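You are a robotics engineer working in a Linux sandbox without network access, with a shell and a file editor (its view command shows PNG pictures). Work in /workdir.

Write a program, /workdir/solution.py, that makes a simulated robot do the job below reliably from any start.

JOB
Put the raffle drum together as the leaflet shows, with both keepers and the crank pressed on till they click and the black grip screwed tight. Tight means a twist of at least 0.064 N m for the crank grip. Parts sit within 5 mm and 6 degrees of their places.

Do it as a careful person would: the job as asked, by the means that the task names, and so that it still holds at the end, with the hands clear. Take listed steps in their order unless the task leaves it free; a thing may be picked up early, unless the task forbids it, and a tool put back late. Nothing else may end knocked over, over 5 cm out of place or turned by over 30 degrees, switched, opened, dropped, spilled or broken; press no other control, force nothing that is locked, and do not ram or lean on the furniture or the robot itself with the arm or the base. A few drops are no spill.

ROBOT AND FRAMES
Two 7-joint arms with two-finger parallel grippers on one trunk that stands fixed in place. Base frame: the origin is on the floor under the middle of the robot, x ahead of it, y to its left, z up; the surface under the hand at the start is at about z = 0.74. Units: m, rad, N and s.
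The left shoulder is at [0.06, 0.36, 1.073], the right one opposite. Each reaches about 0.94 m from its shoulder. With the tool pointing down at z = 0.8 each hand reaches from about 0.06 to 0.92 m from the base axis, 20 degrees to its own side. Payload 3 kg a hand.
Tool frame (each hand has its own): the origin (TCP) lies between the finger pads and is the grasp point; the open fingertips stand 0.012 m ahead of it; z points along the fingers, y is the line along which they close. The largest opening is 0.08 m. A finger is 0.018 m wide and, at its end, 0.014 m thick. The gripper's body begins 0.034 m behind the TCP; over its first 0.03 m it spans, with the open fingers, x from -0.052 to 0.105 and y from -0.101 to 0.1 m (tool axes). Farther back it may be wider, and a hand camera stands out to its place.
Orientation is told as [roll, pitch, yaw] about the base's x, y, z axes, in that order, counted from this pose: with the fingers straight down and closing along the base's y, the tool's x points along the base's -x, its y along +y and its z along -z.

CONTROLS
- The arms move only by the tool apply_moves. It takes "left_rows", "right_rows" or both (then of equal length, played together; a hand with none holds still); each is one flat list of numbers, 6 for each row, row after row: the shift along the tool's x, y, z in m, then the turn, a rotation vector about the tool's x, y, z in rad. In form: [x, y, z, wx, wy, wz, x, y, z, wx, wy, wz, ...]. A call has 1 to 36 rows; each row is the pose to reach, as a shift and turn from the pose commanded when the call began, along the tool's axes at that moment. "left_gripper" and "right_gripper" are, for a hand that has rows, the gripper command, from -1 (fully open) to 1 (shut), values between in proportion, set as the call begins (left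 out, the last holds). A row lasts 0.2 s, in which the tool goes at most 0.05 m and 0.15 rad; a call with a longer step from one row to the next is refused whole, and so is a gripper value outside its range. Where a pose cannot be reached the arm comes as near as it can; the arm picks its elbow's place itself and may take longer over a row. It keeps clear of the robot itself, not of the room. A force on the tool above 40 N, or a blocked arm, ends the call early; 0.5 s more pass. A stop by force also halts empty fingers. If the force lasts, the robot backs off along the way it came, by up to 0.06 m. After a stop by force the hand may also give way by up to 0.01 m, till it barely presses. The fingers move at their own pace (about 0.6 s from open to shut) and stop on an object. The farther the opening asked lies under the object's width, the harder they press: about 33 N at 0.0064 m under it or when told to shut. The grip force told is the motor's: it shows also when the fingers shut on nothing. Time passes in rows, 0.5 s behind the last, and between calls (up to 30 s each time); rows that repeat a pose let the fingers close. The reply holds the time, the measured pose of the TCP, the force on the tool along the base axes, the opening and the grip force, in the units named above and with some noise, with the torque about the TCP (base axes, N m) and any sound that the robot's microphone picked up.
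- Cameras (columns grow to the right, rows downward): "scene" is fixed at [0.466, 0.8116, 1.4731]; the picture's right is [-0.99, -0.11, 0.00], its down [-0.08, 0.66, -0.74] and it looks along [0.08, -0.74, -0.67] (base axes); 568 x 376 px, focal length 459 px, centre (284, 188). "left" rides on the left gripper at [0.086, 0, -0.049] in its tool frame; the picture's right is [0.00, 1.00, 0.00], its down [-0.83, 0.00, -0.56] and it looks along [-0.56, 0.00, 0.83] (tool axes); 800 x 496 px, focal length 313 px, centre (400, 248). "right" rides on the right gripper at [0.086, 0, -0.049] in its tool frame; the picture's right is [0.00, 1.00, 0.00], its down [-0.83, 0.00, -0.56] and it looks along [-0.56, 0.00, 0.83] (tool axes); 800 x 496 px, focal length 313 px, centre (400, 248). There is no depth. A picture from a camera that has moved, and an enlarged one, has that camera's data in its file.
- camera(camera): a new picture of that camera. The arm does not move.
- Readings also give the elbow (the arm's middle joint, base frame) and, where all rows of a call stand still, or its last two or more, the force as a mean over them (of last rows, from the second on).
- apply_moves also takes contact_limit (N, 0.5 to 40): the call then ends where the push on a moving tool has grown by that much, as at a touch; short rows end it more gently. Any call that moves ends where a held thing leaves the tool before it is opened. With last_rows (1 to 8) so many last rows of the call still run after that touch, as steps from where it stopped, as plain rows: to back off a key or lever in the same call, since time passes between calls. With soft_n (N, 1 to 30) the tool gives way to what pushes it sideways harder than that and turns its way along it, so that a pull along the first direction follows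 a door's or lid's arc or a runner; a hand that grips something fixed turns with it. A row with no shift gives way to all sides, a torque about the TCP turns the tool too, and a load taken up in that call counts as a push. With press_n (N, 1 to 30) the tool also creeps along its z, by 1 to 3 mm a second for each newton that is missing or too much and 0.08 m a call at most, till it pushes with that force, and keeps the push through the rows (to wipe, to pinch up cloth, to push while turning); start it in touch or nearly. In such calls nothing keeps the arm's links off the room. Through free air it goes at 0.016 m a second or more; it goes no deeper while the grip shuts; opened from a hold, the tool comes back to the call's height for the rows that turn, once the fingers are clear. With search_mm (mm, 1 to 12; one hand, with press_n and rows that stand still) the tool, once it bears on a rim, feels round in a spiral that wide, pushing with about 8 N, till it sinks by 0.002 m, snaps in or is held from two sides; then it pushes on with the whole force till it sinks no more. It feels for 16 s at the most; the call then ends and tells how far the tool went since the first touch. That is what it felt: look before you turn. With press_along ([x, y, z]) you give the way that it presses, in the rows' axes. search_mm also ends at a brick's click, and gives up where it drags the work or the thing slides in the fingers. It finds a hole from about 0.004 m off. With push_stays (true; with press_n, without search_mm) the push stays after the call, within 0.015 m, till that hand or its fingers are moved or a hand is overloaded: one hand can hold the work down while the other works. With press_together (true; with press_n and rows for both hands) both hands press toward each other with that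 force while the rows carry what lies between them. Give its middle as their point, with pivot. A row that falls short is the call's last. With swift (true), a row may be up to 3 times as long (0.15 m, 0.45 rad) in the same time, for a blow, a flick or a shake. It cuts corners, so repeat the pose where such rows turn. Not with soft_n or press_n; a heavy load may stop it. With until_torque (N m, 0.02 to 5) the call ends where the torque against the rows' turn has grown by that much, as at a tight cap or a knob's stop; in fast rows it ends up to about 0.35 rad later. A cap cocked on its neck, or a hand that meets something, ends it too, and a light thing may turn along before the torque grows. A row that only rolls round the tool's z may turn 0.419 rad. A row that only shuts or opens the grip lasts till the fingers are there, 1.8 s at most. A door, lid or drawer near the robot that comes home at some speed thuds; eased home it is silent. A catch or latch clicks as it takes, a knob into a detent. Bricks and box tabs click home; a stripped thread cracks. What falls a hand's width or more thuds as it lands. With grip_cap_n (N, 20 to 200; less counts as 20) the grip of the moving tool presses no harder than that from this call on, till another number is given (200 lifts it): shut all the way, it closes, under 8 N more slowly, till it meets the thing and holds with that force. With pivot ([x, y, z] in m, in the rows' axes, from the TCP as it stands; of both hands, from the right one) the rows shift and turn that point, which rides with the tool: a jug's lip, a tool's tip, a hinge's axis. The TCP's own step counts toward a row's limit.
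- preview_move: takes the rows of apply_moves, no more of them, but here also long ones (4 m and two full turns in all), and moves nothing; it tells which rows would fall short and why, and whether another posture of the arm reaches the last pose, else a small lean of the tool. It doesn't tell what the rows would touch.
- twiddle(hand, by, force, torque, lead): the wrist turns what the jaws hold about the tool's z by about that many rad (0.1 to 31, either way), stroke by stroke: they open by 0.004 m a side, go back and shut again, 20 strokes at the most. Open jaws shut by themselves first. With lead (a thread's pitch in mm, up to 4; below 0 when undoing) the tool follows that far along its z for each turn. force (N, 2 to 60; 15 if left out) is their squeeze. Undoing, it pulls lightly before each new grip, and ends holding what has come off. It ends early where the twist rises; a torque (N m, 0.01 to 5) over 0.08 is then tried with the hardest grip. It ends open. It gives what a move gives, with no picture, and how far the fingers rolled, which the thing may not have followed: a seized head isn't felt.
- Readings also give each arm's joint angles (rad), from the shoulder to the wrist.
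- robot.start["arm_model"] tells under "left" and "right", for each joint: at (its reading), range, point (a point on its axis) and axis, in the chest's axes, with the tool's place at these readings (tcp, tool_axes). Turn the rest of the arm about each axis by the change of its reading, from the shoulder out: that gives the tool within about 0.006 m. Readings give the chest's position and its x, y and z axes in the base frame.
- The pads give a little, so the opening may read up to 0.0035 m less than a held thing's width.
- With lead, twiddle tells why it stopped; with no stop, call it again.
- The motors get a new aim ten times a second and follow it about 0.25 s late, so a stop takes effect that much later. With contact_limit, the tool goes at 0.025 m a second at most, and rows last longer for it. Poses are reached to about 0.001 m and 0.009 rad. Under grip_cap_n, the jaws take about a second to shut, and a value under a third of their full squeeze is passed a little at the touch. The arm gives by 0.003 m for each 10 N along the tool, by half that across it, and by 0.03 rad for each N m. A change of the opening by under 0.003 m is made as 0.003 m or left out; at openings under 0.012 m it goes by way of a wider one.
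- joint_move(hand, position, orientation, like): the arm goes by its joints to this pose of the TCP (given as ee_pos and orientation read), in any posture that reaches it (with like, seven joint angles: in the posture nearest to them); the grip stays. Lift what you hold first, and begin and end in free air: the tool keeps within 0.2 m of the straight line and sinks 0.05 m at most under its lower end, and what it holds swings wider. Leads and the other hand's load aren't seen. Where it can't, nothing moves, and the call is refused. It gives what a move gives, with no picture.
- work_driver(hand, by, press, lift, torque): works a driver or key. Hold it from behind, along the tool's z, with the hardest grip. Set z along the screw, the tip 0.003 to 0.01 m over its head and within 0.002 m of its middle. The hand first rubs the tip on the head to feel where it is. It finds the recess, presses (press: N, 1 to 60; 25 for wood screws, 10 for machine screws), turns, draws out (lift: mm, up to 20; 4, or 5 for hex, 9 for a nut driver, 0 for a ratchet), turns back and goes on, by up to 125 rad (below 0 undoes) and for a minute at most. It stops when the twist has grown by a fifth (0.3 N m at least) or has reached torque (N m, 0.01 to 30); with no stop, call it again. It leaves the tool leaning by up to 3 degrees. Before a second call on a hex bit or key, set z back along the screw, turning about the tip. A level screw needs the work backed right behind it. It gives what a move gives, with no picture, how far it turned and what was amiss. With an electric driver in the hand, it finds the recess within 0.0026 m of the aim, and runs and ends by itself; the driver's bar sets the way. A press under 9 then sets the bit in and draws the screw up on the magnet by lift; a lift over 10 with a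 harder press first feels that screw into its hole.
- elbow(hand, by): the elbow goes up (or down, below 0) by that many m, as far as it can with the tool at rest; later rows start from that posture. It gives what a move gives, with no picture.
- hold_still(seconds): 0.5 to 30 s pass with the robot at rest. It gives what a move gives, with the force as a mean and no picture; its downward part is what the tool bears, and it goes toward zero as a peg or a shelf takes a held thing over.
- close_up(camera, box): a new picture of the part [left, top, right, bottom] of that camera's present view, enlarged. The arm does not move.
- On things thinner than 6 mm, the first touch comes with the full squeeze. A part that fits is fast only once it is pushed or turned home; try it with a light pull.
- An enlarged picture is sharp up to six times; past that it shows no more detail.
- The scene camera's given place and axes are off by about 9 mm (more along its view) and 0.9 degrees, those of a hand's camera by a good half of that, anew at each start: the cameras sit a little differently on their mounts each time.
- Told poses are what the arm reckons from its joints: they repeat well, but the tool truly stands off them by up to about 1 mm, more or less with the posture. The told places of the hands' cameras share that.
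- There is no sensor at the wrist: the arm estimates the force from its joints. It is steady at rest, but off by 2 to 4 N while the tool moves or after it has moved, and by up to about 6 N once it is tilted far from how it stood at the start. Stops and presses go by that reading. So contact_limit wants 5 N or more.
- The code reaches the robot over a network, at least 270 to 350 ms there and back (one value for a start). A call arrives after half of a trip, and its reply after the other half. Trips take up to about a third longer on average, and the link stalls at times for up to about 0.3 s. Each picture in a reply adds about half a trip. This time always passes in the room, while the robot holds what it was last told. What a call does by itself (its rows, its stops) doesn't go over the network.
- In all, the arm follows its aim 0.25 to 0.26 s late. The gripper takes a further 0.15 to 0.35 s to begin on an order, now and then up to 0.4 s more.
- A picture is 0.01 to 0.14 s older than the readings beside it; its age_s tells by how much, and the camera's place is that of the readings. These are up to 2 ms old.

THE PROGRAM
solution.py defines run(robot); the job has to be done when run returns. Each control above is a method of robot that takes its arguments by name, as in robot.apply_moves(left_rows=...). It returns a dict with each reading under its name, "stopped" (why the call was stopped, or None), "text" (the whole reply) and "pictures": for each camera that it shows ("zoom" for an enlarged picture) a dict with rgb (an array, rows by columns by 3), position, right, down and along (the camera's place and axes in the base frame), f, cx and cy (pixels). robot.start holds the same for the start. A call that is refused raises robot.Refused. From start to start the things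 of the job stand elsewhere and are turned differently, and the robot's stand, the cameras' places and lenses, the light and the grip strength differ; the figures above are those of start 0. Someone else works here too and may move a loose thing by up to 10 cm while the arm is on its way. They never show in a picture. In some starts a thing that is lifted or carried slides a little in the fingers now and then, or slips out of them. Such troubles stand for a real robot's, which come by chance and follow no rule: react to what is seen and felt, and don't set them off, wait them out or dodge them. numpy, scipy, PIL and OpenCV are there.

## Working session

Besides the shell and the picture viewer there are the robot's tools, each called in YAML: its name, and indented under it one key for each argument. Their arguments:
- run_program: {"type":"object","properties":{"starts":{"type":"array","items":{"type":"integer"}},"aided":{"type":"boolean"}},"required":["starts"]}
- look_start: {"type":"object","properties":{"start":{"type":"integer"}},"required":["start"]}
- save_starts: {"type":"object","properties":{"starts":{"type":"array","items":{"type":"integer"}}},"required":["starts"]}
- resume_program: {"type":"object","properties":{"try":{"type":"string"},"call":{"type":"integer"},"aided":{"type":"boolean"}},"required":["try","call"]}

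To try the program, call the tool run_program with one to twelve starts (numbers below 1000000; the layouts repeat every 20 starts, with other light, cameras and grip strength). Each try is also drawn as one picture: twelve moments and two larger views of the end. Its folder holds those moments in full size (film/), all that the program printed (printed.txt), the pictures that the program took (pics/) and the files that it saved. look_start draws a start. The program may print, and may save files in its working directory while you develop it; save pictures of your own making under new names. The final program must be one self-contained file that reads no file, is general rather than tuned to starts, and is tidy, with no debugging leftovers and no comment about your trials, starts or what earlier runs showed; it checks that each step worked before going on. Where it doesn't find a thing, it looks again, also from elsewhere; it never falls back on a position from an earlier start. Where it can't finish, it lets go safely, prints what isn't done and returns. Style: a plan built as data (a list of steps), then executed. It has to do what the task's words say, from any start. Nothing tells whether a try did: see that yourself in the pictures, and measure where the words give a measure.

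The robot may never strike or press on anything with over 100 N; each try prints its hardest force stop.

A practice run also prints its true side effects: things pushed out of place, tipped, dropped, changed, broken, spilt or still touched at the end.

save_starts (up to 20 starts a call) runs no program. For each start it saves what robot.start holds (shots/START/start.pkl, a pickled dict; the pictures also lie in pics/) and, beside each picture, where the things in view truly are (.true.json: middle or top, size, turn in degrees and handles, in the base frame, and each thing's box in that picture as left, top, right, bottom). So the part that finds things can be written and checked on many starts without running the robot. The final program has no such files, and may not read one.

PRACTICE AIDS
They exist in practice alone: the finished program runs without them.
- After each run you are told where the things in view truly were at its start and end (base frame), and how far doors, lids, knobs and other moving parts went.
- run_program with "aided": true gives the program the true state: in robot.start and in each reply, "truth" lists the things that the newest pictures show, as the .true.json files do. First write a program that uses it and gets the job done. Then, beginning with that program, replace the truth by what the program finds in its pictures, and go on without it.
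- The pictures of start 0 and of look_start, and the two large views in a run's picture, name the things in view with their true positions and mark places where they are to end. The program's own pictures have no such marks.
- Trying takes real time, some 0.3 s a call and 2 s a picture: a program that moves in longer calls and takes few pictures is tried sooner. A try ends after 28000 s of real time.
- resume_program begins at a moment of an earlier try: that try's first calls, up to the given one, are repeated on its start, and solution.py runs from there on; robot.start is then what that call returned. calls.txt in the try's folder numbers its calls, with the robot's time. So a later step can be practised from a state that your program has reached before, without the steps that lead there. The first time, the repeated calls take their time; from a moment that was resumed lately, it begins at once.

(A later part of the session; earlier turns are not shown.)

View /workdir/pics/a.png

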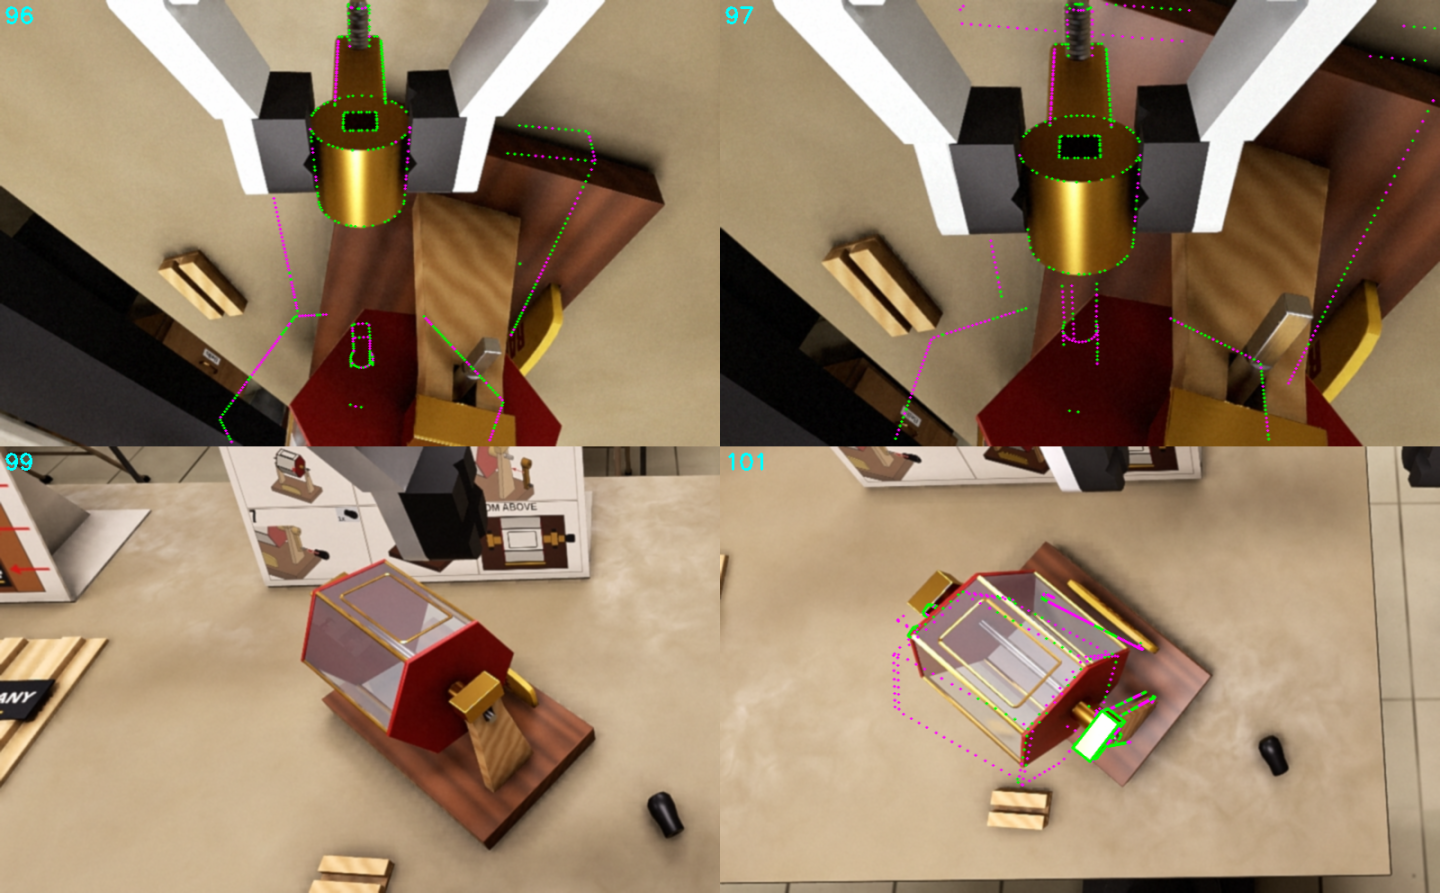

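```bash
cd /workdir; wc -l dev/m*.py; cat dev/m1_geom.py dev/m2_parts.py dev/m3_vision.py
```

```text
   220 dev/m1_geom.py
   208 dev/m2_parts.py
   194 dev/m3_vision.py
   211 dev/m4_arm.py
   201 dev/m5_find.py
   473 dev/m6_plan.py
   139 dev/m7_sight.py
   420 dev/m8_job.py
    47 dev/m9_main.py
    12 dev/mont.py
  2125 total
"""Puts the raffle drum together with two arms.

The parts are found, and every step is checked, by fitting drawings of the parts to the hand cameras'
pictures. The job itself is the list PLAN at the end of this file.
"""
import copy
import heapq
import itertools
from collections import Counter
from dataclasses import dataclass, field, replace
from functools import cache, cached_property, partial

import cv2
import numpy as np
from scipy.sparse import coo_matrix
from scipy.sparse.csgraph import dijkstra
from scipy.spatial import ConvexHull
from scipy.spatial.transform import Rotation

MM = 0.001
DEG = np.pi / 180
X, Y, Z = np.eye(3)


# ---------------------------------------------------------------- poses and solids

def unit(v):
    v = np.asarray(v, float)
    return v / np.maximum(np.linalg.norm(v, axis=-1, keepdims=True), 1e-12)


def wrap(angle, period=2 * np.pi):
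    return (angle + period / 2) % period - period / 2


def pose(position=(0, 0, 0), turn=(0, 0, 0)):
    """A 4x4 pose from a position and a rotation vector or matrix."""
    T = np.eye(4)
    T[:3, :3] = turn if np.ndim(turn) == 2 else cv2.Rodrigues(np.array(turn, float))[0]
    T[:3, 3] = position
    return T


def frame(position, z, x):
    """The pose with the given z axis whose x axis is nearest to the given one."""
    z = unit(z)
    y = unit(np.cross(z, x))
    return pose(position, np.c_[np.cross(y, z), y, z])


def upright(T):
    return frame(T[:3, 3], Z, T[:3, 0])


def spin(axis, angle):
    return pose(turn=np.asarray(axis, float) * angle)


def inv(T):
    return pose(-T[:3, :3].T @ T[:3, 3], T[:3, :3].T)


def apply(T, points):
    return np.asarray(points, float) @ T[:3, :3].T + T[:3, 3]


def twist(T):
    return np.r_[T[:3, 3], Rotation.from_matrix(T[:3, :3]).as_rotvec()]


def gap(A, B):
    """Distance and angle between two poses."""
    d = twist(inv(A) @ B)
    return np.linalg.norm(d[:3]), np.linalg.norm(d[3:])


def blend(A, B, share):
    d = twist(inv(A) @ B) * share
    return A @ pose(d[:3], d[3:])


def heading(v):
    return np.arctan2(v[1], v[0])


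def turns(axis, angles):
    """Rotation matrices about the y (1) or z (2) axis."""
    c, s = np.cos(angles), np.sin(angles)
    R = np.zeros(np.shape(angles) + (3, 3))
    i, j = (axis + 1) % 3, (axis + 2) % 3
    R[..., axis, axis] = 1
    R[..., i, i] = R[..., j, j] = c
    R[..., i, j], R[..., j, i] = -s, s
    return R


def spread(points, count):
    """The indices of so many points, chosen far apart."""
    chosen, distance = [0], np.full(len(points), np.inf)
    while len(chosen) < min(count, len(points)):
        distance = np.minimum(distance, np.linalg.norm(points - points[chosen[-1]], axis=1))
        chosen.append(distance.argmax())
    return chosen


class Convex:
    """A convex piece, given by its corners and the radius of its edges in mm."""

    def __init__(self, corners, fillet=0.0):
        self.corners, self.fillet = np.asarray(corners, float) * MM, fillet * MM
        hull = ConvexHull(self.corners)
        self.planes = np.unique(hull.equations.round(6) + 0.0, axis=0)
        self.edges = []
        for i, (simplex, others) in enumerate(zip(hull.simplices, hull.neighbors)):
            for k, j in enumerate(others):
                n1, n2 = hull.equations[[i, j], :3]
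                if i < j and n1 @ n2 < 0.99999:
                    self.edges.append((*self.corners[np.delete(simplex, k)], n1, n2))

    def distance(self, points):
        return (points @ self.planes[:, :3].T + self.planes[:, 3]).max(-1)

    def blocks(self, eye, points, grow):
        """Which sight lines from the eye to the points pass through the piece."""
        at_eye = self.planes[:, :3] @ eye + self.planes[:, 3] - grow
        rate = (points - eye) @ self.planes[:, :3].T
        rate[np.abs(rate) < 1e-12] = 1e-12
        t = -at_eye / rate
        enter = np.where(rate < 0, t, 0).max(1).clip(min=0)
        return enter < np.where(rate > 0, t, 1).min(1).clip(max=1)


def box(xs, ys, zs, fillet=0.0):
    return Convex(list(itertools.product(xs, ys, zs)), fillet)


def prism(outline, axis, span, fillet=0.0):
    return Convex([np.insert(np.array(p, float), axis, s) for p in outline for s in span], fillet)


def lathe(profile, axis, centre=(0, 0), sides=32):
    """A turned piece from (place along the axis, radius) pairs."""
    angles = np.arange(sides) * 2 * np.pi / sides
    ring = np.c_[np.cos(angles), np.sin(angles)]
    return Convex(np.vstack([np.insert(ring * r + centre, axis, s, axis=1) for s, r in profile]))


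def opening(xs, ys, z, up=1):
    """The four rim edges of a rectangular hole in a face normal to z."""
    corners = np.array([(xs[0], ys[0], z), (xs[1], ys[0], z), (xs[1], ys[1], z), (xs[0], ys[1], z)]) * MM
    return [(a, b, Z * up, Z * up) for a, b in zip(corners, np.roll(corners, -1, 0))]


class Solid:
    """A union of convex pieces, with points along its edges for fitting it to pictures."""

    def __init__(self, pieces, rims=(), spacing=1.0):
        self.pieces = pieces
        self.corners = np.vstack([p.corners for p in pieces] + [rim[0] for rim in rims])
        self.centre = (self.corners.min(0) + self.corners.max(0)) / 2
        self.half_size = self.corners.max(0) - self.centre
        self.radius = np.linalg.norm(self.corners - self.centre, axis=1).max()
        blocks = []
        for owner, edges in [(p, p.edges) for p in pieces] + [(None, rims)] * bool(rims):
            rows = []
            for a, b, n1, n2 in edges:
                count = max(1 if owner or not pieces else 12, round(np.linalg.norm(b - a) / (spacing * MM)))
                along = (np.arange(count)[:, None] + 0.5) / count
                shape = np.r_[unit(b - a), n1, n2, owner.fillet if owner else 0]
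                rows.append(np.c_[a + along * (b - a), np.tile(shape, (count, 1))])
            rows = np.vstack(rows)
            at, n1, n2 = rows[:, :3], rows[:, 6:9], rows[:, 9:12]
            seam = np.zeros(len(rows), bool)
            cos = np.sum(n1 * n2, 1, keepdims=True)
            for other in pieces:
                if owner is not None and other is not owner:
                    for n, m in ((n1, n2), (n2, n1)):
                        seam |= other.distance(at + 0.05 * MM * (n - unit(m - cos * n))) < 0
            blocks.append(rows[~seam])
        self.at, self.along, self.n1, self.n2, self.fillet = np.hsplit(np.vstack(blocks), (3, 6, 9, 12))
        cos = np.sum(self.n1 * self.n2, 1)
        self.sharp = (cos < 0.8) & (self.fillet[:, 0] < 1.1 * MM) | (cos > 0.999999)

    @cached_property
    def probes(self):
        """Points spread over the edges, for measuring gaps."""
        return np.vstack([self.corners[spread(self.corners, 40)], self.at[spread(self.at, 130)]])

    def distance(self, points):
        return np.min([piece.distance(points) for piece in self.pieces], axis=0)

    def hides(self, eye, points, grow):
        hidden = np.zeros(len(points), bool)
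        for piece in self.pieces:
            hidden |= piece.blocks(eye, points, grow)
        return hidden

    def seen_edges(self, eye):
        """Edge points in sight of the eye, their directions, and which of them are outline."""
        sight = unit(eye - self.at)
        c1, c2 = np.sum(sight * self.n1, 1), np.sum(sight * self.n2, 1)
        outline = (c1 > 0) != (c2 > 0)
        chosen = np.flatnonzero(outline | (self.sharp & (np.minimum(c1, c2) > 0.12)))
        chosen = chosen[~self.hides(eye, self.at[chosen], -0.03 * MM)]
        n1, n2, along, outline = self.n1[chosen], self.n2[chosen], self.along[chosen], outline[chosen]
        across = np.cross(along, sight[chosen])
        outward = unit(np.where(outline[:, None], across * np.sum(across * (n1 + n2), 1, keepdims=True), n1 + n2))
        rounding = outward - (n1 + n2) / (1 + np.sum(n1 * n2, 1, keepdims=True))
        return self.at[chosen] + self.fillet[chosen] * rounding, along, outline


def clearance(solid, T, other, S, enough):
    """The gap between two placed solids, or `enough` if it is wider."""
    M = inv(S) @ T
    if np.linalg.norm(apply(M, solid.centre) - other.centre) < solid.radius + other.radius + enough:
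        for body, points in ((other, apply(M, solid.probes)), (solid, apply(inv(M), other.probes))):
            near = np.all(np.abs(points - body.centre) < body.half_size + max(enough, 0), axis=1)
            if near.any():
                enough = min(enough, body.distance(points[near]).min())
    return enough


# ---------------------------------------------------------------- the kit (drawn in mm)

def mirrored(outline):
    return [outline, [(-a, b) for a, b in outline]]


BASE = Solid([box((-125, 125), (-75, 75), (2, 26), 1)],
             opening((-98.5, -85.5), (-10.5, 30.5), 26) + opening((85.5, 98.5), (-10.5, 30.5), 26)
             + opening((-60.7, 60.7), (-61.6, -54.4), 26), spacing=3)
POST = Solid([prism(outline, 0, (-6, 6), 0.7) for outline in [
    [(-18.5, -18.8), (18.5, -18.8), (20, -17.3), (20, 0), (-20, 0), (-20, -17.3)],
    [(-27, 0), (27, 0), (15, 96), (-15, 96)],
    *mirrored([(4.5, 96), (15, 96), (15, 123.9), (7.1, 123.9), (4.5, 120)])]], spacing=1.5)
SIGN = Solid([prism(sum(mirrored([(60, 0), (60, 32), (57, 35.9), (51, 38.8), (42, 41.6), (30, 43.7), (15, 45.2),
                                  (0, 45.7)]), []), 1, (-3, 3), 0.75)], spacing=1.5)
REST = Solid([box((-30, 30), (-18, 18), (0, 13.5))], spacing=1.5)
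SQUARE_END = Solid([box((103, 120), (-2.75, 2.75), (-2.75, 2.75))], spacing=0.5)
HEXAGON = np.array([(np.cos(a), np.sin(a)) for a in np.arange(6) * 60 * DEG])
DRUM = Solid([prism(HEXAGON * 63, 0, (-59.7, -56)), prism(HEXAGON * 63, 0, (56, 59.7)),
              prism(HEXAGON * 61, 0, (-56, 56)),
              lathe([(-85.3, 10.95), (-59.7, 10.95)], 0), lathe([(59.7, 10.95), (85.3, 10.95)], 0),
              lathe([(-103.2, 4), (-85.3, 4)], 0), lathe([(85.3, 4), (103, 4)], 0),
              *SQUARE_END.pieces], spacing=1.5)
HATCH = Solid([], [edge for x, y in ((41.2, 23.2), (38.8, 20.8)) for up in (1, -1)
                   for edge in opening((-x, x), (-y, y), 54.5, up)])
KEEPER = Solid([box((-8.9, 8.9), (-17.82, 17.82), (0, 16.1), 0.94)],
               opening((-6.4, 6.4), (-15.4, 15.4), 0, up=-1), spacing=0.6)
CRANK = Solid([lathe([(0, 9.96), (18, 9.96)], 2), box((-6.42, 6.42), (-63.75, -7), (0, 9), 1.75),
               lathe([(9, 2.8), (19.2, 2.8), (20, 2)], 2, centre=(0, -55))],
              opening((-3.3, 3.3), (-3.3, 3.3), 18), spacing=0.8)
GRIP_PROFILE = [(0, 9.8), (11, 9.9), (15, 10.45), (25, 12.5), (34.5, 12.5), (39.7, 9)]
GRIP = Solid([lathe(pair, 2, sides=48) for pair in zip(GRIP_PROFILE, GRIP_PROFILE[1:])])


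def printed_line(a, b):
    """A line on the leaflet's leaning board, between two points given across and up the board."""
    board = pose((0, -0.0965, 0.0015), X * 63 * DEG)
    return (*apply(board, np.array([(*a, 0.1), (*b, 0.1)]) * MM), board[:3, 2], board[:3, 2])


LEAFLET = Solid([prism([(-96.5, 1.5), (-94, 0), (41, 264.6), (38.3, 266)], 0, (-210, 210))],
                [printed_line((u, 10), (u, 273)) for u in (-67, 67)]
                + [printed_line((-200, v), (200, v)) for v in (98, 186, 273)], spacing=5)


def pad_outline(side):
    corners = np.array([
        (-7.62, 7.92, -7.21), (-8.41, -0.01, -6.63), (-8.23, -0.16, -0.29), (-8.23, 1.4, 1.99),
        (-8.45, -0.08, 4.41), (-8.15, -0.03, 7.99), (-5.72, -0.15, 10.24), (-2.65, 0.11, 11.21),
        (0.84, 0.75, 10.19), (2.92, -0.26, 10.57), (6.31, -0.09, 10.53), (6.85, 10.36, 10.22),
        (9.18, 9.31, 7.17), (9.28, 9.26, -7.03), (9.56, 7.9, -7.21)])
    corners = (corners + (0.4, 40, 0)) * (1, side, 1) * MM
    return [(a, b, X, X) for a, b in zip(corners, np.roll(corners, -1, 0))]


OPEN_PADS = Solid([], pad_outline(1) + pad_outline(-1), spacing=0.4)
FINGER = Solid([prism(sum(mirrored([(9, -7), (9, 8), (5, 11.5)]), []), 1, (0, 14.5)),
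                prism([(7.5, -7), (16, -7), (26.5, -23), (26.5, -35), (11, -35)], 0, (-10.5, 10.5))], spacing=3)
PALM = Solid([
    Convex([(x * sx, y * sy, z) for x, y, z in [(20, 101, -34), (32, 104, -100)]
            for sx in (-1, 1) for sy in (-1, 1)]),
    box((-53, -27), (-19, 19), (-88, -50)),
    prism([(112, -73), (96, -49), (70, -64), (87, -90)], 1, (-21, 21)),
    prism([(80, -70), (85, -85), (30, -105), (30, -90)], 1, (-8, 8))], spacing=8)


def gripper(T, opening):
    return [(PALM, T)] + [(FINGER, T @ side @ pose((0, opening / 2, 0))) for side in HALF_TURNS]


@dataclass(eq=False)
class Grasp:
    """The tool's pose on a part. Only `final` grasps serve to put the part in its place."""
    G: np.ndarray
    width: float
    opening: float
    cost: float
    final: bool


def pinches(point, approach, camera_sides, width, tilts=(0,), play=16, cost=0.0, final=False):
    """Grasps at a point (mm), for each side that the camera may be on and each tilt about the pads' axis."""
    return [Grasp(frame(np.array(point) * MM, approach, side) @ spin(Y, tilt * DEG), width * MM,
                  (width + play) * MM, cost + abs(tilt - tilts[0]) / 25, final)
            for side in camera_sides for tilt in tilts]


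def resting(solid, *ways):
    """The solid's poses on a table, centred on the origin, after turns about y and then x (degrees)."""
    rests = [spin(X, roll * DEG) @ spin(Y, pitch * DEG) for pitch, roll in ways]
    return [pose(-np.r_[apply(T, solid.centre)[:2], apply(T, solid.corners)[:, 2].min()]) @ T for T in rests]


@dataclass(eq=False)
class Kind:
    """A sort of thing: the merit that a sighting of it needs, how it can lie (the usual way first), the turns
    that leave it the same, its grasps, its colour, how high it is lifted, and the axis of its round hub."""
    name: str
    solid: Solid
    merit: float
    rests: list
    twins: list = field(default_factory=lambda: [pose()])
    grasps: list = field(default_factory=list)
    tone: str = None
    lift: float = 0.05
    axis: np.ndarray = None


HALF_TURNS = [pose(), spin(Z, np.pi)]
LEAFLETS = Kind("leaflet", LEAFLET, 0.9, [pose()])
BASES = Kind("base", BASE, 1.35, [pose()])
RESTS = Kind("sign rest", REST, 1.35, [pose()])
POSTS = Kind("post", POST, 1.3, resting(POST, (-90, 0)), HALF_TURNS,
             pinches((0, 0, 114), -Z, [X], 30, (0, 15, -15, 30, -30), final=True)
             + pinches((7.7, 0, 35), -X, [Z, -Z], 46, (0, 20, -20, 35, -35))
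             + pinches((7.7, 0, 65), -X, [Z, -Z], 38.5, (0, 20, -20), play=11, cost=1))
SIGNS = Kind("sign", SIGN, 1.7, [pose((0, 0, 0.005)), *resting(SIGN, (0, 90))], HALF_TURNS,
             pinches((0, 0, 36), -Z, [X], 6, (0, 15, -15, 30, -30), final=True)
             + pinches((30, 0, 34), -Z, [X], 6, (0, -20), cost=1, final=True)
             + pinches((-30, 0, 34), -Z, [X], 6, (0, 20), cost=1, final=True)
             + pinches((0, 10.6, 23), -Y, [X, -X], 45.5, (0, 25, -25))
             + pinches((50, 0, 20), -X, [Z, -Z], 6, (0, -30)), "yellow")
DRUMS = Kind("drum", DRUM, 1.0, [pose((0, 0, 0.0546))], [pose()],
             pinches((-72.7, 0, 4), -Z, [-X], 22, (-20, -30), play=24, final=True)
             + pinches((72.7, 0, 4), -Z, [X], 22, (-20, -30), play=24, final=True), lift=0.09, axis=X)
KEEPERS = Kind("keeper", KEEPER, 1.75, resting(KEEPER, (0, 0), (180, 0), (90, 0), (0, 90)), HALF_TURNS,
               pinches((0, 0, 13.7), -Z, [X], 35.6, (0, 15, -15, 28, -28), play=14, final=True)
               + pinches((0, 0, 13.7), -Z, [Y], 17.7, (0, 25, -25), play=14)
               + pinches((0, 0, 2.3), Z, [Y], 17.7, (0, 25, -25), play=14)
               + pinches((0, 10, 13.7), -Z, [Y], 17.7, (-30,), play=14, cost=1)
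               + pinches((5, 0, 8), -X, [Y, -Y], 16, (0, 25, -25), play=14, cost=1), "yellow")
CRANKS = Kind("crank", CRANK, 1.6, resting(CRANK, (0, 0), (180, -1.8), (90, 3.4), (-90, 3.4)), [pose()],
              pinches((0, 0, 17), -Z, [Y], 19.5, (0, -15, 15, -28, 28), play=14, final=True)
              + pinches((0, 0, 17), -Z, [-Y], 19.5, (0, -15, 15, -28, 28), play=14, cost=1.5, final=True)
              + pinches((0, -30, 4), Z, [Y, -Y], 12.4, (0, 25, -25), play=14)
              + pinches((6, -34, 4.5), -X, [Y, -Y], 9, (0, 30, -30), play=14)
              + pinches((-6, -34, 4.5), X, [Y, -Y], 9, (0, 30, -30), play=14), "yellow", axis=Z)
GRIPS = Kind("grip", GRIP, 1.75, resting(GRIP, (-84, 0), (0, 0), (180, 0)), [spin(Z, k * 90 * DEG) for k in range(4)],
             pinches((0, 0, 32), -Z, [X], 24, final=True)
             + pinches((3.5, 0, 5), -X, [-Z, Z], 19.5, (0, 20, -20, 32, -32), play=18)
             + pinches((0, 0, 3), Z, [X], 19.5), "black")

POST_HOLDS = (pinches((0, 0, 101), -Z, [X, -X], 31, (0, 8, -8), play=44)
              + pinches((0, 0, 106), -Z, [X, -X], 30, (15, -15, 30, -30), play=44, cost=0.5))
DRUM_HOLDS = sum((pinches((x, 0, 80), -Z, [X, -X], 30, (0, 15, -15, 30, -30), play=0) for x in (-40, 0)), [])
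CRANK_HOLDS = pinches((0, 0, 18), -Z, [Y, -Y], 19.5, play=14)


@dataclass(eq=False)
class Joint:
    """How a part goes onto its host: down the z axis of one of the seats, the last `depth` mm of it in touch.

    It slides to within `short` mm of the seat without force, from no farther off than `catch` (mm along x and y).
    `play` is how far it may sit off its seat (mm and degrees). `guide` is the hole or pin that takes it."""
    part: Kind
    host: Kind
    seats: list
    depth: float
    short: float
    catch: tuple
    play: tuple
    guide: Solid = None
    fastening: str = "loose"
    steadied: bool = False


MORTISE = Joint(POSTS, BASES, [pose((x, 0.01, 0.026)) for x in (-0.092, 0.092)], depth=19, short=4, catch=(0.6, 1.3),
                play=(1, 1, 0.6, 0.5, 1.5, 0.7), guide=Solid([], opening((-6.5, 6.5), (-20.5, 20.5), 0), 0.5))
SLOT = Joint(SIGNS, BASES, [pose((0, -0.058, 0.017))], depth=9, short=4, catch=(0.6, 0.5),
             play=(1, 1, 0.6, 3, 1, 1), guide=Solid([], opening((-60.7, 60.7), (-3.6, 3.6), 9), 0.5))
FORKS = Joint(DRUMS, BASES, [pose((0, 0.01, 0.126))], depth=35, short=5, catch=(0.8, 2),
              play=(1, 1, 0.6, 15, 0.1, 0.1))
FORK_TOP = Joint(KEEPERS, POSTS, [pose((0, 0, 0.113))], depth=11, short=5, catch=(1.1, 1.1),
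                 play=(0.5, 0.5, 0.6, 1, 1, 1), fastening="click")
SQUARE = Joint(CRANKS, DRUMS, [frame((0.103, 0, 0), X, Y)], depth=17, short=7, catch=(0.7, 0.7),
               play=(1, 1, 0.6, 0.3, 0.3, 10), guide=Solid([box((-2.75, 2.75), (-2.75, 2.75), (0, 17))], spacing=0.5),
               fastening="click", steadied=True)
STUD = Joint(GRIPS, CRANKS, [pose((0, -0.055, 0.009))], depth=11, short=6.5, catch=(0.7, 0.7),
             play=(0.3, 0.3, 2, 0.3, 0.3, 0.01), fastening="thread", steadied=True)
JOINT_OF = {joint.part: joint for joint in (MORTISE, SLOT, FORKS, FORK_TOP, SQUARE, STUD)}


@dataclass(eq=False)
class Thing:
    """A thing and its place: on the table, in an arm's fingers or on its host (the `parent`); None if unknown."""
    kind: Kind
    place: np.ndarray = None
    parent: object = None
    joint: Joint = None
    seat: np.ndarray = None

    @property
    def T(self):
        return self.place if self.parent is None else self.parent.T @ self.place

    @T.setter
    def T(self, T):
        self.place = T if self.parent is None else inv(self.parent.T) @ T

    @property
    def body(self):
        return self.kind.solid, self.T

    def lay(self, T):
        """Notes that the thing lies loose at T or, with None, that it is lost."""
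        self.place, self.parent, self.joint, self.seat = T, None, None, None


# ---------------------------------------------------------------- fitting solids to pictures

MOUNT = pose((0.0864, 0, -0.049), np.c_[Y, unit([-0.8268, 0, -0.5625]), unit([-0.5625, 0, 0.8268])])


class View:
    """A picture and the camera that took it; `fix` corrects the camera's told place.

    `scene` names the placed solids that may hide one another in it."""

    def __init__(self, picture, fix):
        self.rgb = cv2.GaussianBlur(np.asarray(picture["rgb"], np.float32), (0, 0), 0.8)
        self.f = float(picture["f"])
        self.middle = np.array([picture["cx"], picture["cy"]]) - 0.5
        self.size = np.array(self.rgb.shape[1::-1])
        self.told = frame(picture["position"], picture["along"], picture["right"])
        self.fix = fix
        self.scene = {}

    def onto(self, thing):
        """The same view, in which all but that thing are screens."""
        view = copy.copy(self)
        view.scene = {name: body for name, body in self.scene.items() if name is not thing}
        return view

    @property
    def screens(self):
        return self.scene.values()

    @property
    def camera(self):
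        return self.told @ self.fix

    @property
    def tool(self):
        return self.told @ inv(MOUNT)

    def project(self, points):
        local = apply(inv(self.camera), points)
        return self.f * local[..., :2] / np.maximum(local[..., 2:], 1e-3) + self.middle

    def inside(self, pixels, border=0):
        return np.all((pixels >= border) & (pixels <= self.size - 1 - border), axis=-1)

    def sample(self, pixels):
        return cv2.remap(self.rgb, pixels.astype(np.float32), None, cv2.INTER_LINEAR,
                         borderMode=cv2.BORDER_REPLICATE)

    def hidden(self, points, bodies, grow=1 * MM):
        out = np.zeros(len(points), bool)
        for solid, T in bodies:
            back = inv(T)
            out |= solid.hides(apply(back, self.camera[:3, 3]), apply(back, points), grow)
        return out

    def covered(self, bodies, grow=0):
        """A mask of the pixels that the placed solids cover."""
        mask = np.zeros(self.rgb.shape[:2], np.uint8)
        for solid, T in bodies:
            for piece in solid.pieces:
                corners = self.project(apply(T, piece.corners)).clip(-1e4, 1e4).round().astype(np.int32)
                cv2.fillConvexPoly(mask, cv2.convexHull(corners), 1)
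        return cv2.dilate(mask, np.ones((2 * grow + 1,) * 2)) > 0

    @cached_property
    def tones(self):
        """Masks of the yellow and the black pixels, judged against the colour of the table."""
        table = np.median(self.rgb[:int(0.6 * self.size[1]):4, ::4], axis=(0, 1))
        r, g, b = np.moveaxis(np.log((self.rgb + 12) / (table + 12)), 2, 0)
        return {"yellow": (g - b > 0.3) & (r - g < 0.6 * (g - b)),
                "black": (r + g < -1.5) & (r - g < 0.12) & (g - b < 0.08)}


class Matches:
    """For the edge points of a solid in one view, the picture's edges within `reach` pixels."""

    def __init__(self, view, solid, T, reach, most=450):
        self.view = view
        at, along, outline = solid.seen_edges(apply(inv(T), view.camera[:3, 3]))
        points = apply(T, at)
        pixels = view.project(points)
        tangent = view.project(apply(T, at + 0.1 * MM * along)) - pixels
        keep = np.flatnonzero(view.inside(pixels, 4) & ~view.hidden(points, view.screens))
        self.share = len(keep) / max(len(at), 1)
        keep = keep[np.unique(np.linspace(0, len(keep) - 1, min(most, len(keep))).astype(int))]
        self.at, self.outline, pixels, tangent = at[keep], outline[keep], pixels[keep], unit(tangent[keep])
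        self.normal = tangent[:, ::-1] * (1, -1)
        self.places = self.strength = np.zeros((0, 3))
        if not len(keep):
            return
        steps = np.arange(-reach - 2, reach + 3)
        grid = pixels[:, None] + steps[:, None] * self.normal[:, None]
        profile = sum(view.sample(grid + k * tangent[:, None]) for k in (-2, 0, 2)) / 3
        profile *= 10 / np.sqrt(profile.mean(1, keepdims=True) + 10)
        slope = np.linalg.norm(profile[:, 2:] - profile[:, :-2], axis=2) / 2
        left, mid, right = slope[:, :-2], slope[:, 1:-1], slope[:, 2:]
        peak = (mid >= left) & (mid > right) & (mid > np.maximum(2.0, 0.25 * mid.max(1, keepdims=True)))
        offset = steps[2:-2] + 0.5 * (left - right) / np.minimum(left - 2 * mid + right, -1e-6)
        best = np.argsort(-mid * peak, axis=1)[:, :3]
        self.strength = np.take_along_axis(mid * peak, best, 1)
        self.places = np.where(self.strength > 0, np.take_along_axis(offset, best, 1), 1e4)
        self.places += np.sum(pixels * self.normal, 1, keepdims=True)

    def misses(self, T):
        """Pixel distances to the nearest edges, their weights, and their rates by the pose."""
        view = self.view
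        to_camera = inv(view.camera) @ T
        p = apply(to_camera, self.at)
        flat = p[:, :2] / p[:, 2:]
        all_misses = np.sum((view.f * flat + view.middle) * self.normal, 1, keepdims=True) - self.places
        nearest = np.abs(all_misses).argmin(1)[:, None]
        miss = np.take_along_axis(all_misses, nearest, 1)[:, 0]
        strength = np.take_along_axis(self.strength, nearest, 1)[:, 0]
        rate = np.c_[self.normal, -np.sum(self.normal * flat, 1)] * view.f / p[:, 2:]
        own = rate @ to_camera[:3, :3]
        weight = np.minimum(strength / 10, 1) * np.where(self.outline, 1, 0.6)
        return miss, weight, np.c_[own, np.cross(self.at, own)]


def trust(miss, width):
    return (1 - np.minimum((miss / width) ** 2, 1)) ** 2


@dataclass(order=True)
class Fit:
    T: np.ndarray = field(compare=False)
    score: float
    share: float


def fit(solid, guess, views, slack, axes=None, reach=4 * MM, fine=0.4 * MM):
    """Moves a solid till its edges lie on the pictures' edges.

    `slack` is how far the guess may be off (mm along, degrees about the `axes`, by default the solid's
    own). The score is the share of the edge points in sight that found an edge."""
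    T = guess
    A = np.eye(4) if axes is None else inv(axes) @ guess
    to_axes = np.kron(np.eye(2), A[:3, :3])
    to_axes[:3, 3:] = np.cross(A[:3, 3], A[:3, :3].T).T
    to_axes /= (np.repeat([MM, DEG], 3) * slack)[:, None]
    stiffness = to_axes.T @ to_axes
    scales = [v.f / max(np.linalg.norm(apply(T, solid.centre) - v.camera[:3, 3]), 0.03) for v in views]
    rounds = max(2, int(np.ceil(np.log(reach / fine) / np.log(1.7))) + 1)
    for width in [*np.geomspace(reach, fine, rounds), fine]:
        widths = [max(width * s, 2.0) for s in scales]
        matches = [Matches(v, solid, T, int(w + 2)) for v, w in zip(views, widths)]
        for _ in range(3):
            H, g = stiffness.copy(), stiffness @ twist(inv(guess) @ T)
            for m, w in zip(matches, widths):
                miss, weight, J = m.misses(T)
                weight = weight * trust(miss, w * 1.2) / (2 + 0.3 * w) ** 2
                H += J.T @ (J * weight[:, None])
                g += J.T @ (miss * weight)
            step = -np.linalg.solve(H, g)
            T = T @ pose(step[:3], step[3:])
    hits = np.concatenate([np.abs(m.misses(T)[0]) < 0.75 * w for m, w in zip(matches, widths)])
    return Fit(T, float(hits.mean()) if len(hits) > 15 else 0.0, max(m.share for m in matches))


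def best_fit(*rounds):
    """The best of a round of fits. While that leaves doubt the next round is tried, and has to do clearly better."""
    best = max(rounds[0])
    for fits in rounds[1:]:
        if best.score < 0.7 and best.share > 0.1 and (other := max(fits)).score > max(best.score + 0.1, 0.6):
            best = other
    return best


def evidence(solid, T, views, within=()):
    """Above zero where the pictures show most of the solid's edges at just that pose."""
    total = 0.0
    for view in views:
        width = max(1.2, 0.8 * MM * view.f / np.linalg.norm(apply(T, solid.centre) - view.camera[:3, 3]))
        matches = Matches(view, solid, T, int(width + 2), most=2000)
        miss, weight, _ = matches.misses(T)
        in_sight = ~view.hidden(apply(T, matches.at), within, -0.2 * MM)
        total += np.sum(((np.abs(miss) < width) * np.minimum(3 * weight, 1) - 0.45)[in_sight])
    return total


def locate_camera(pictures, fix, reach, steps=0):
    """Corrects a hand camera's place on its mount from the outlines of the open pads."""
    views = [View(p, fix) for p in pictures]
    for view in views:
        view.told = MOUNT
    best = Fit(np.eye(4), 0, 0)
    for shift in sorted(itertools.product(range(-steps, steps + 1), repeat=3), key=np.linalg.norm):
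        guess = pose(MOUNT[:3, :3] @ (np.array(shift) * (1, 1, 2) * reach))
        best = max(best, fit(OPEN_PADS, guess, views, (10, 10, 10, 0.6, 0.6, 0.6), reach=reach, fine=0.2 * MM))
        if best.score > 0.9:
            break
    return inv(MOUNT) @ inv(best.T) @ MOUNT @ fix, best.score
```

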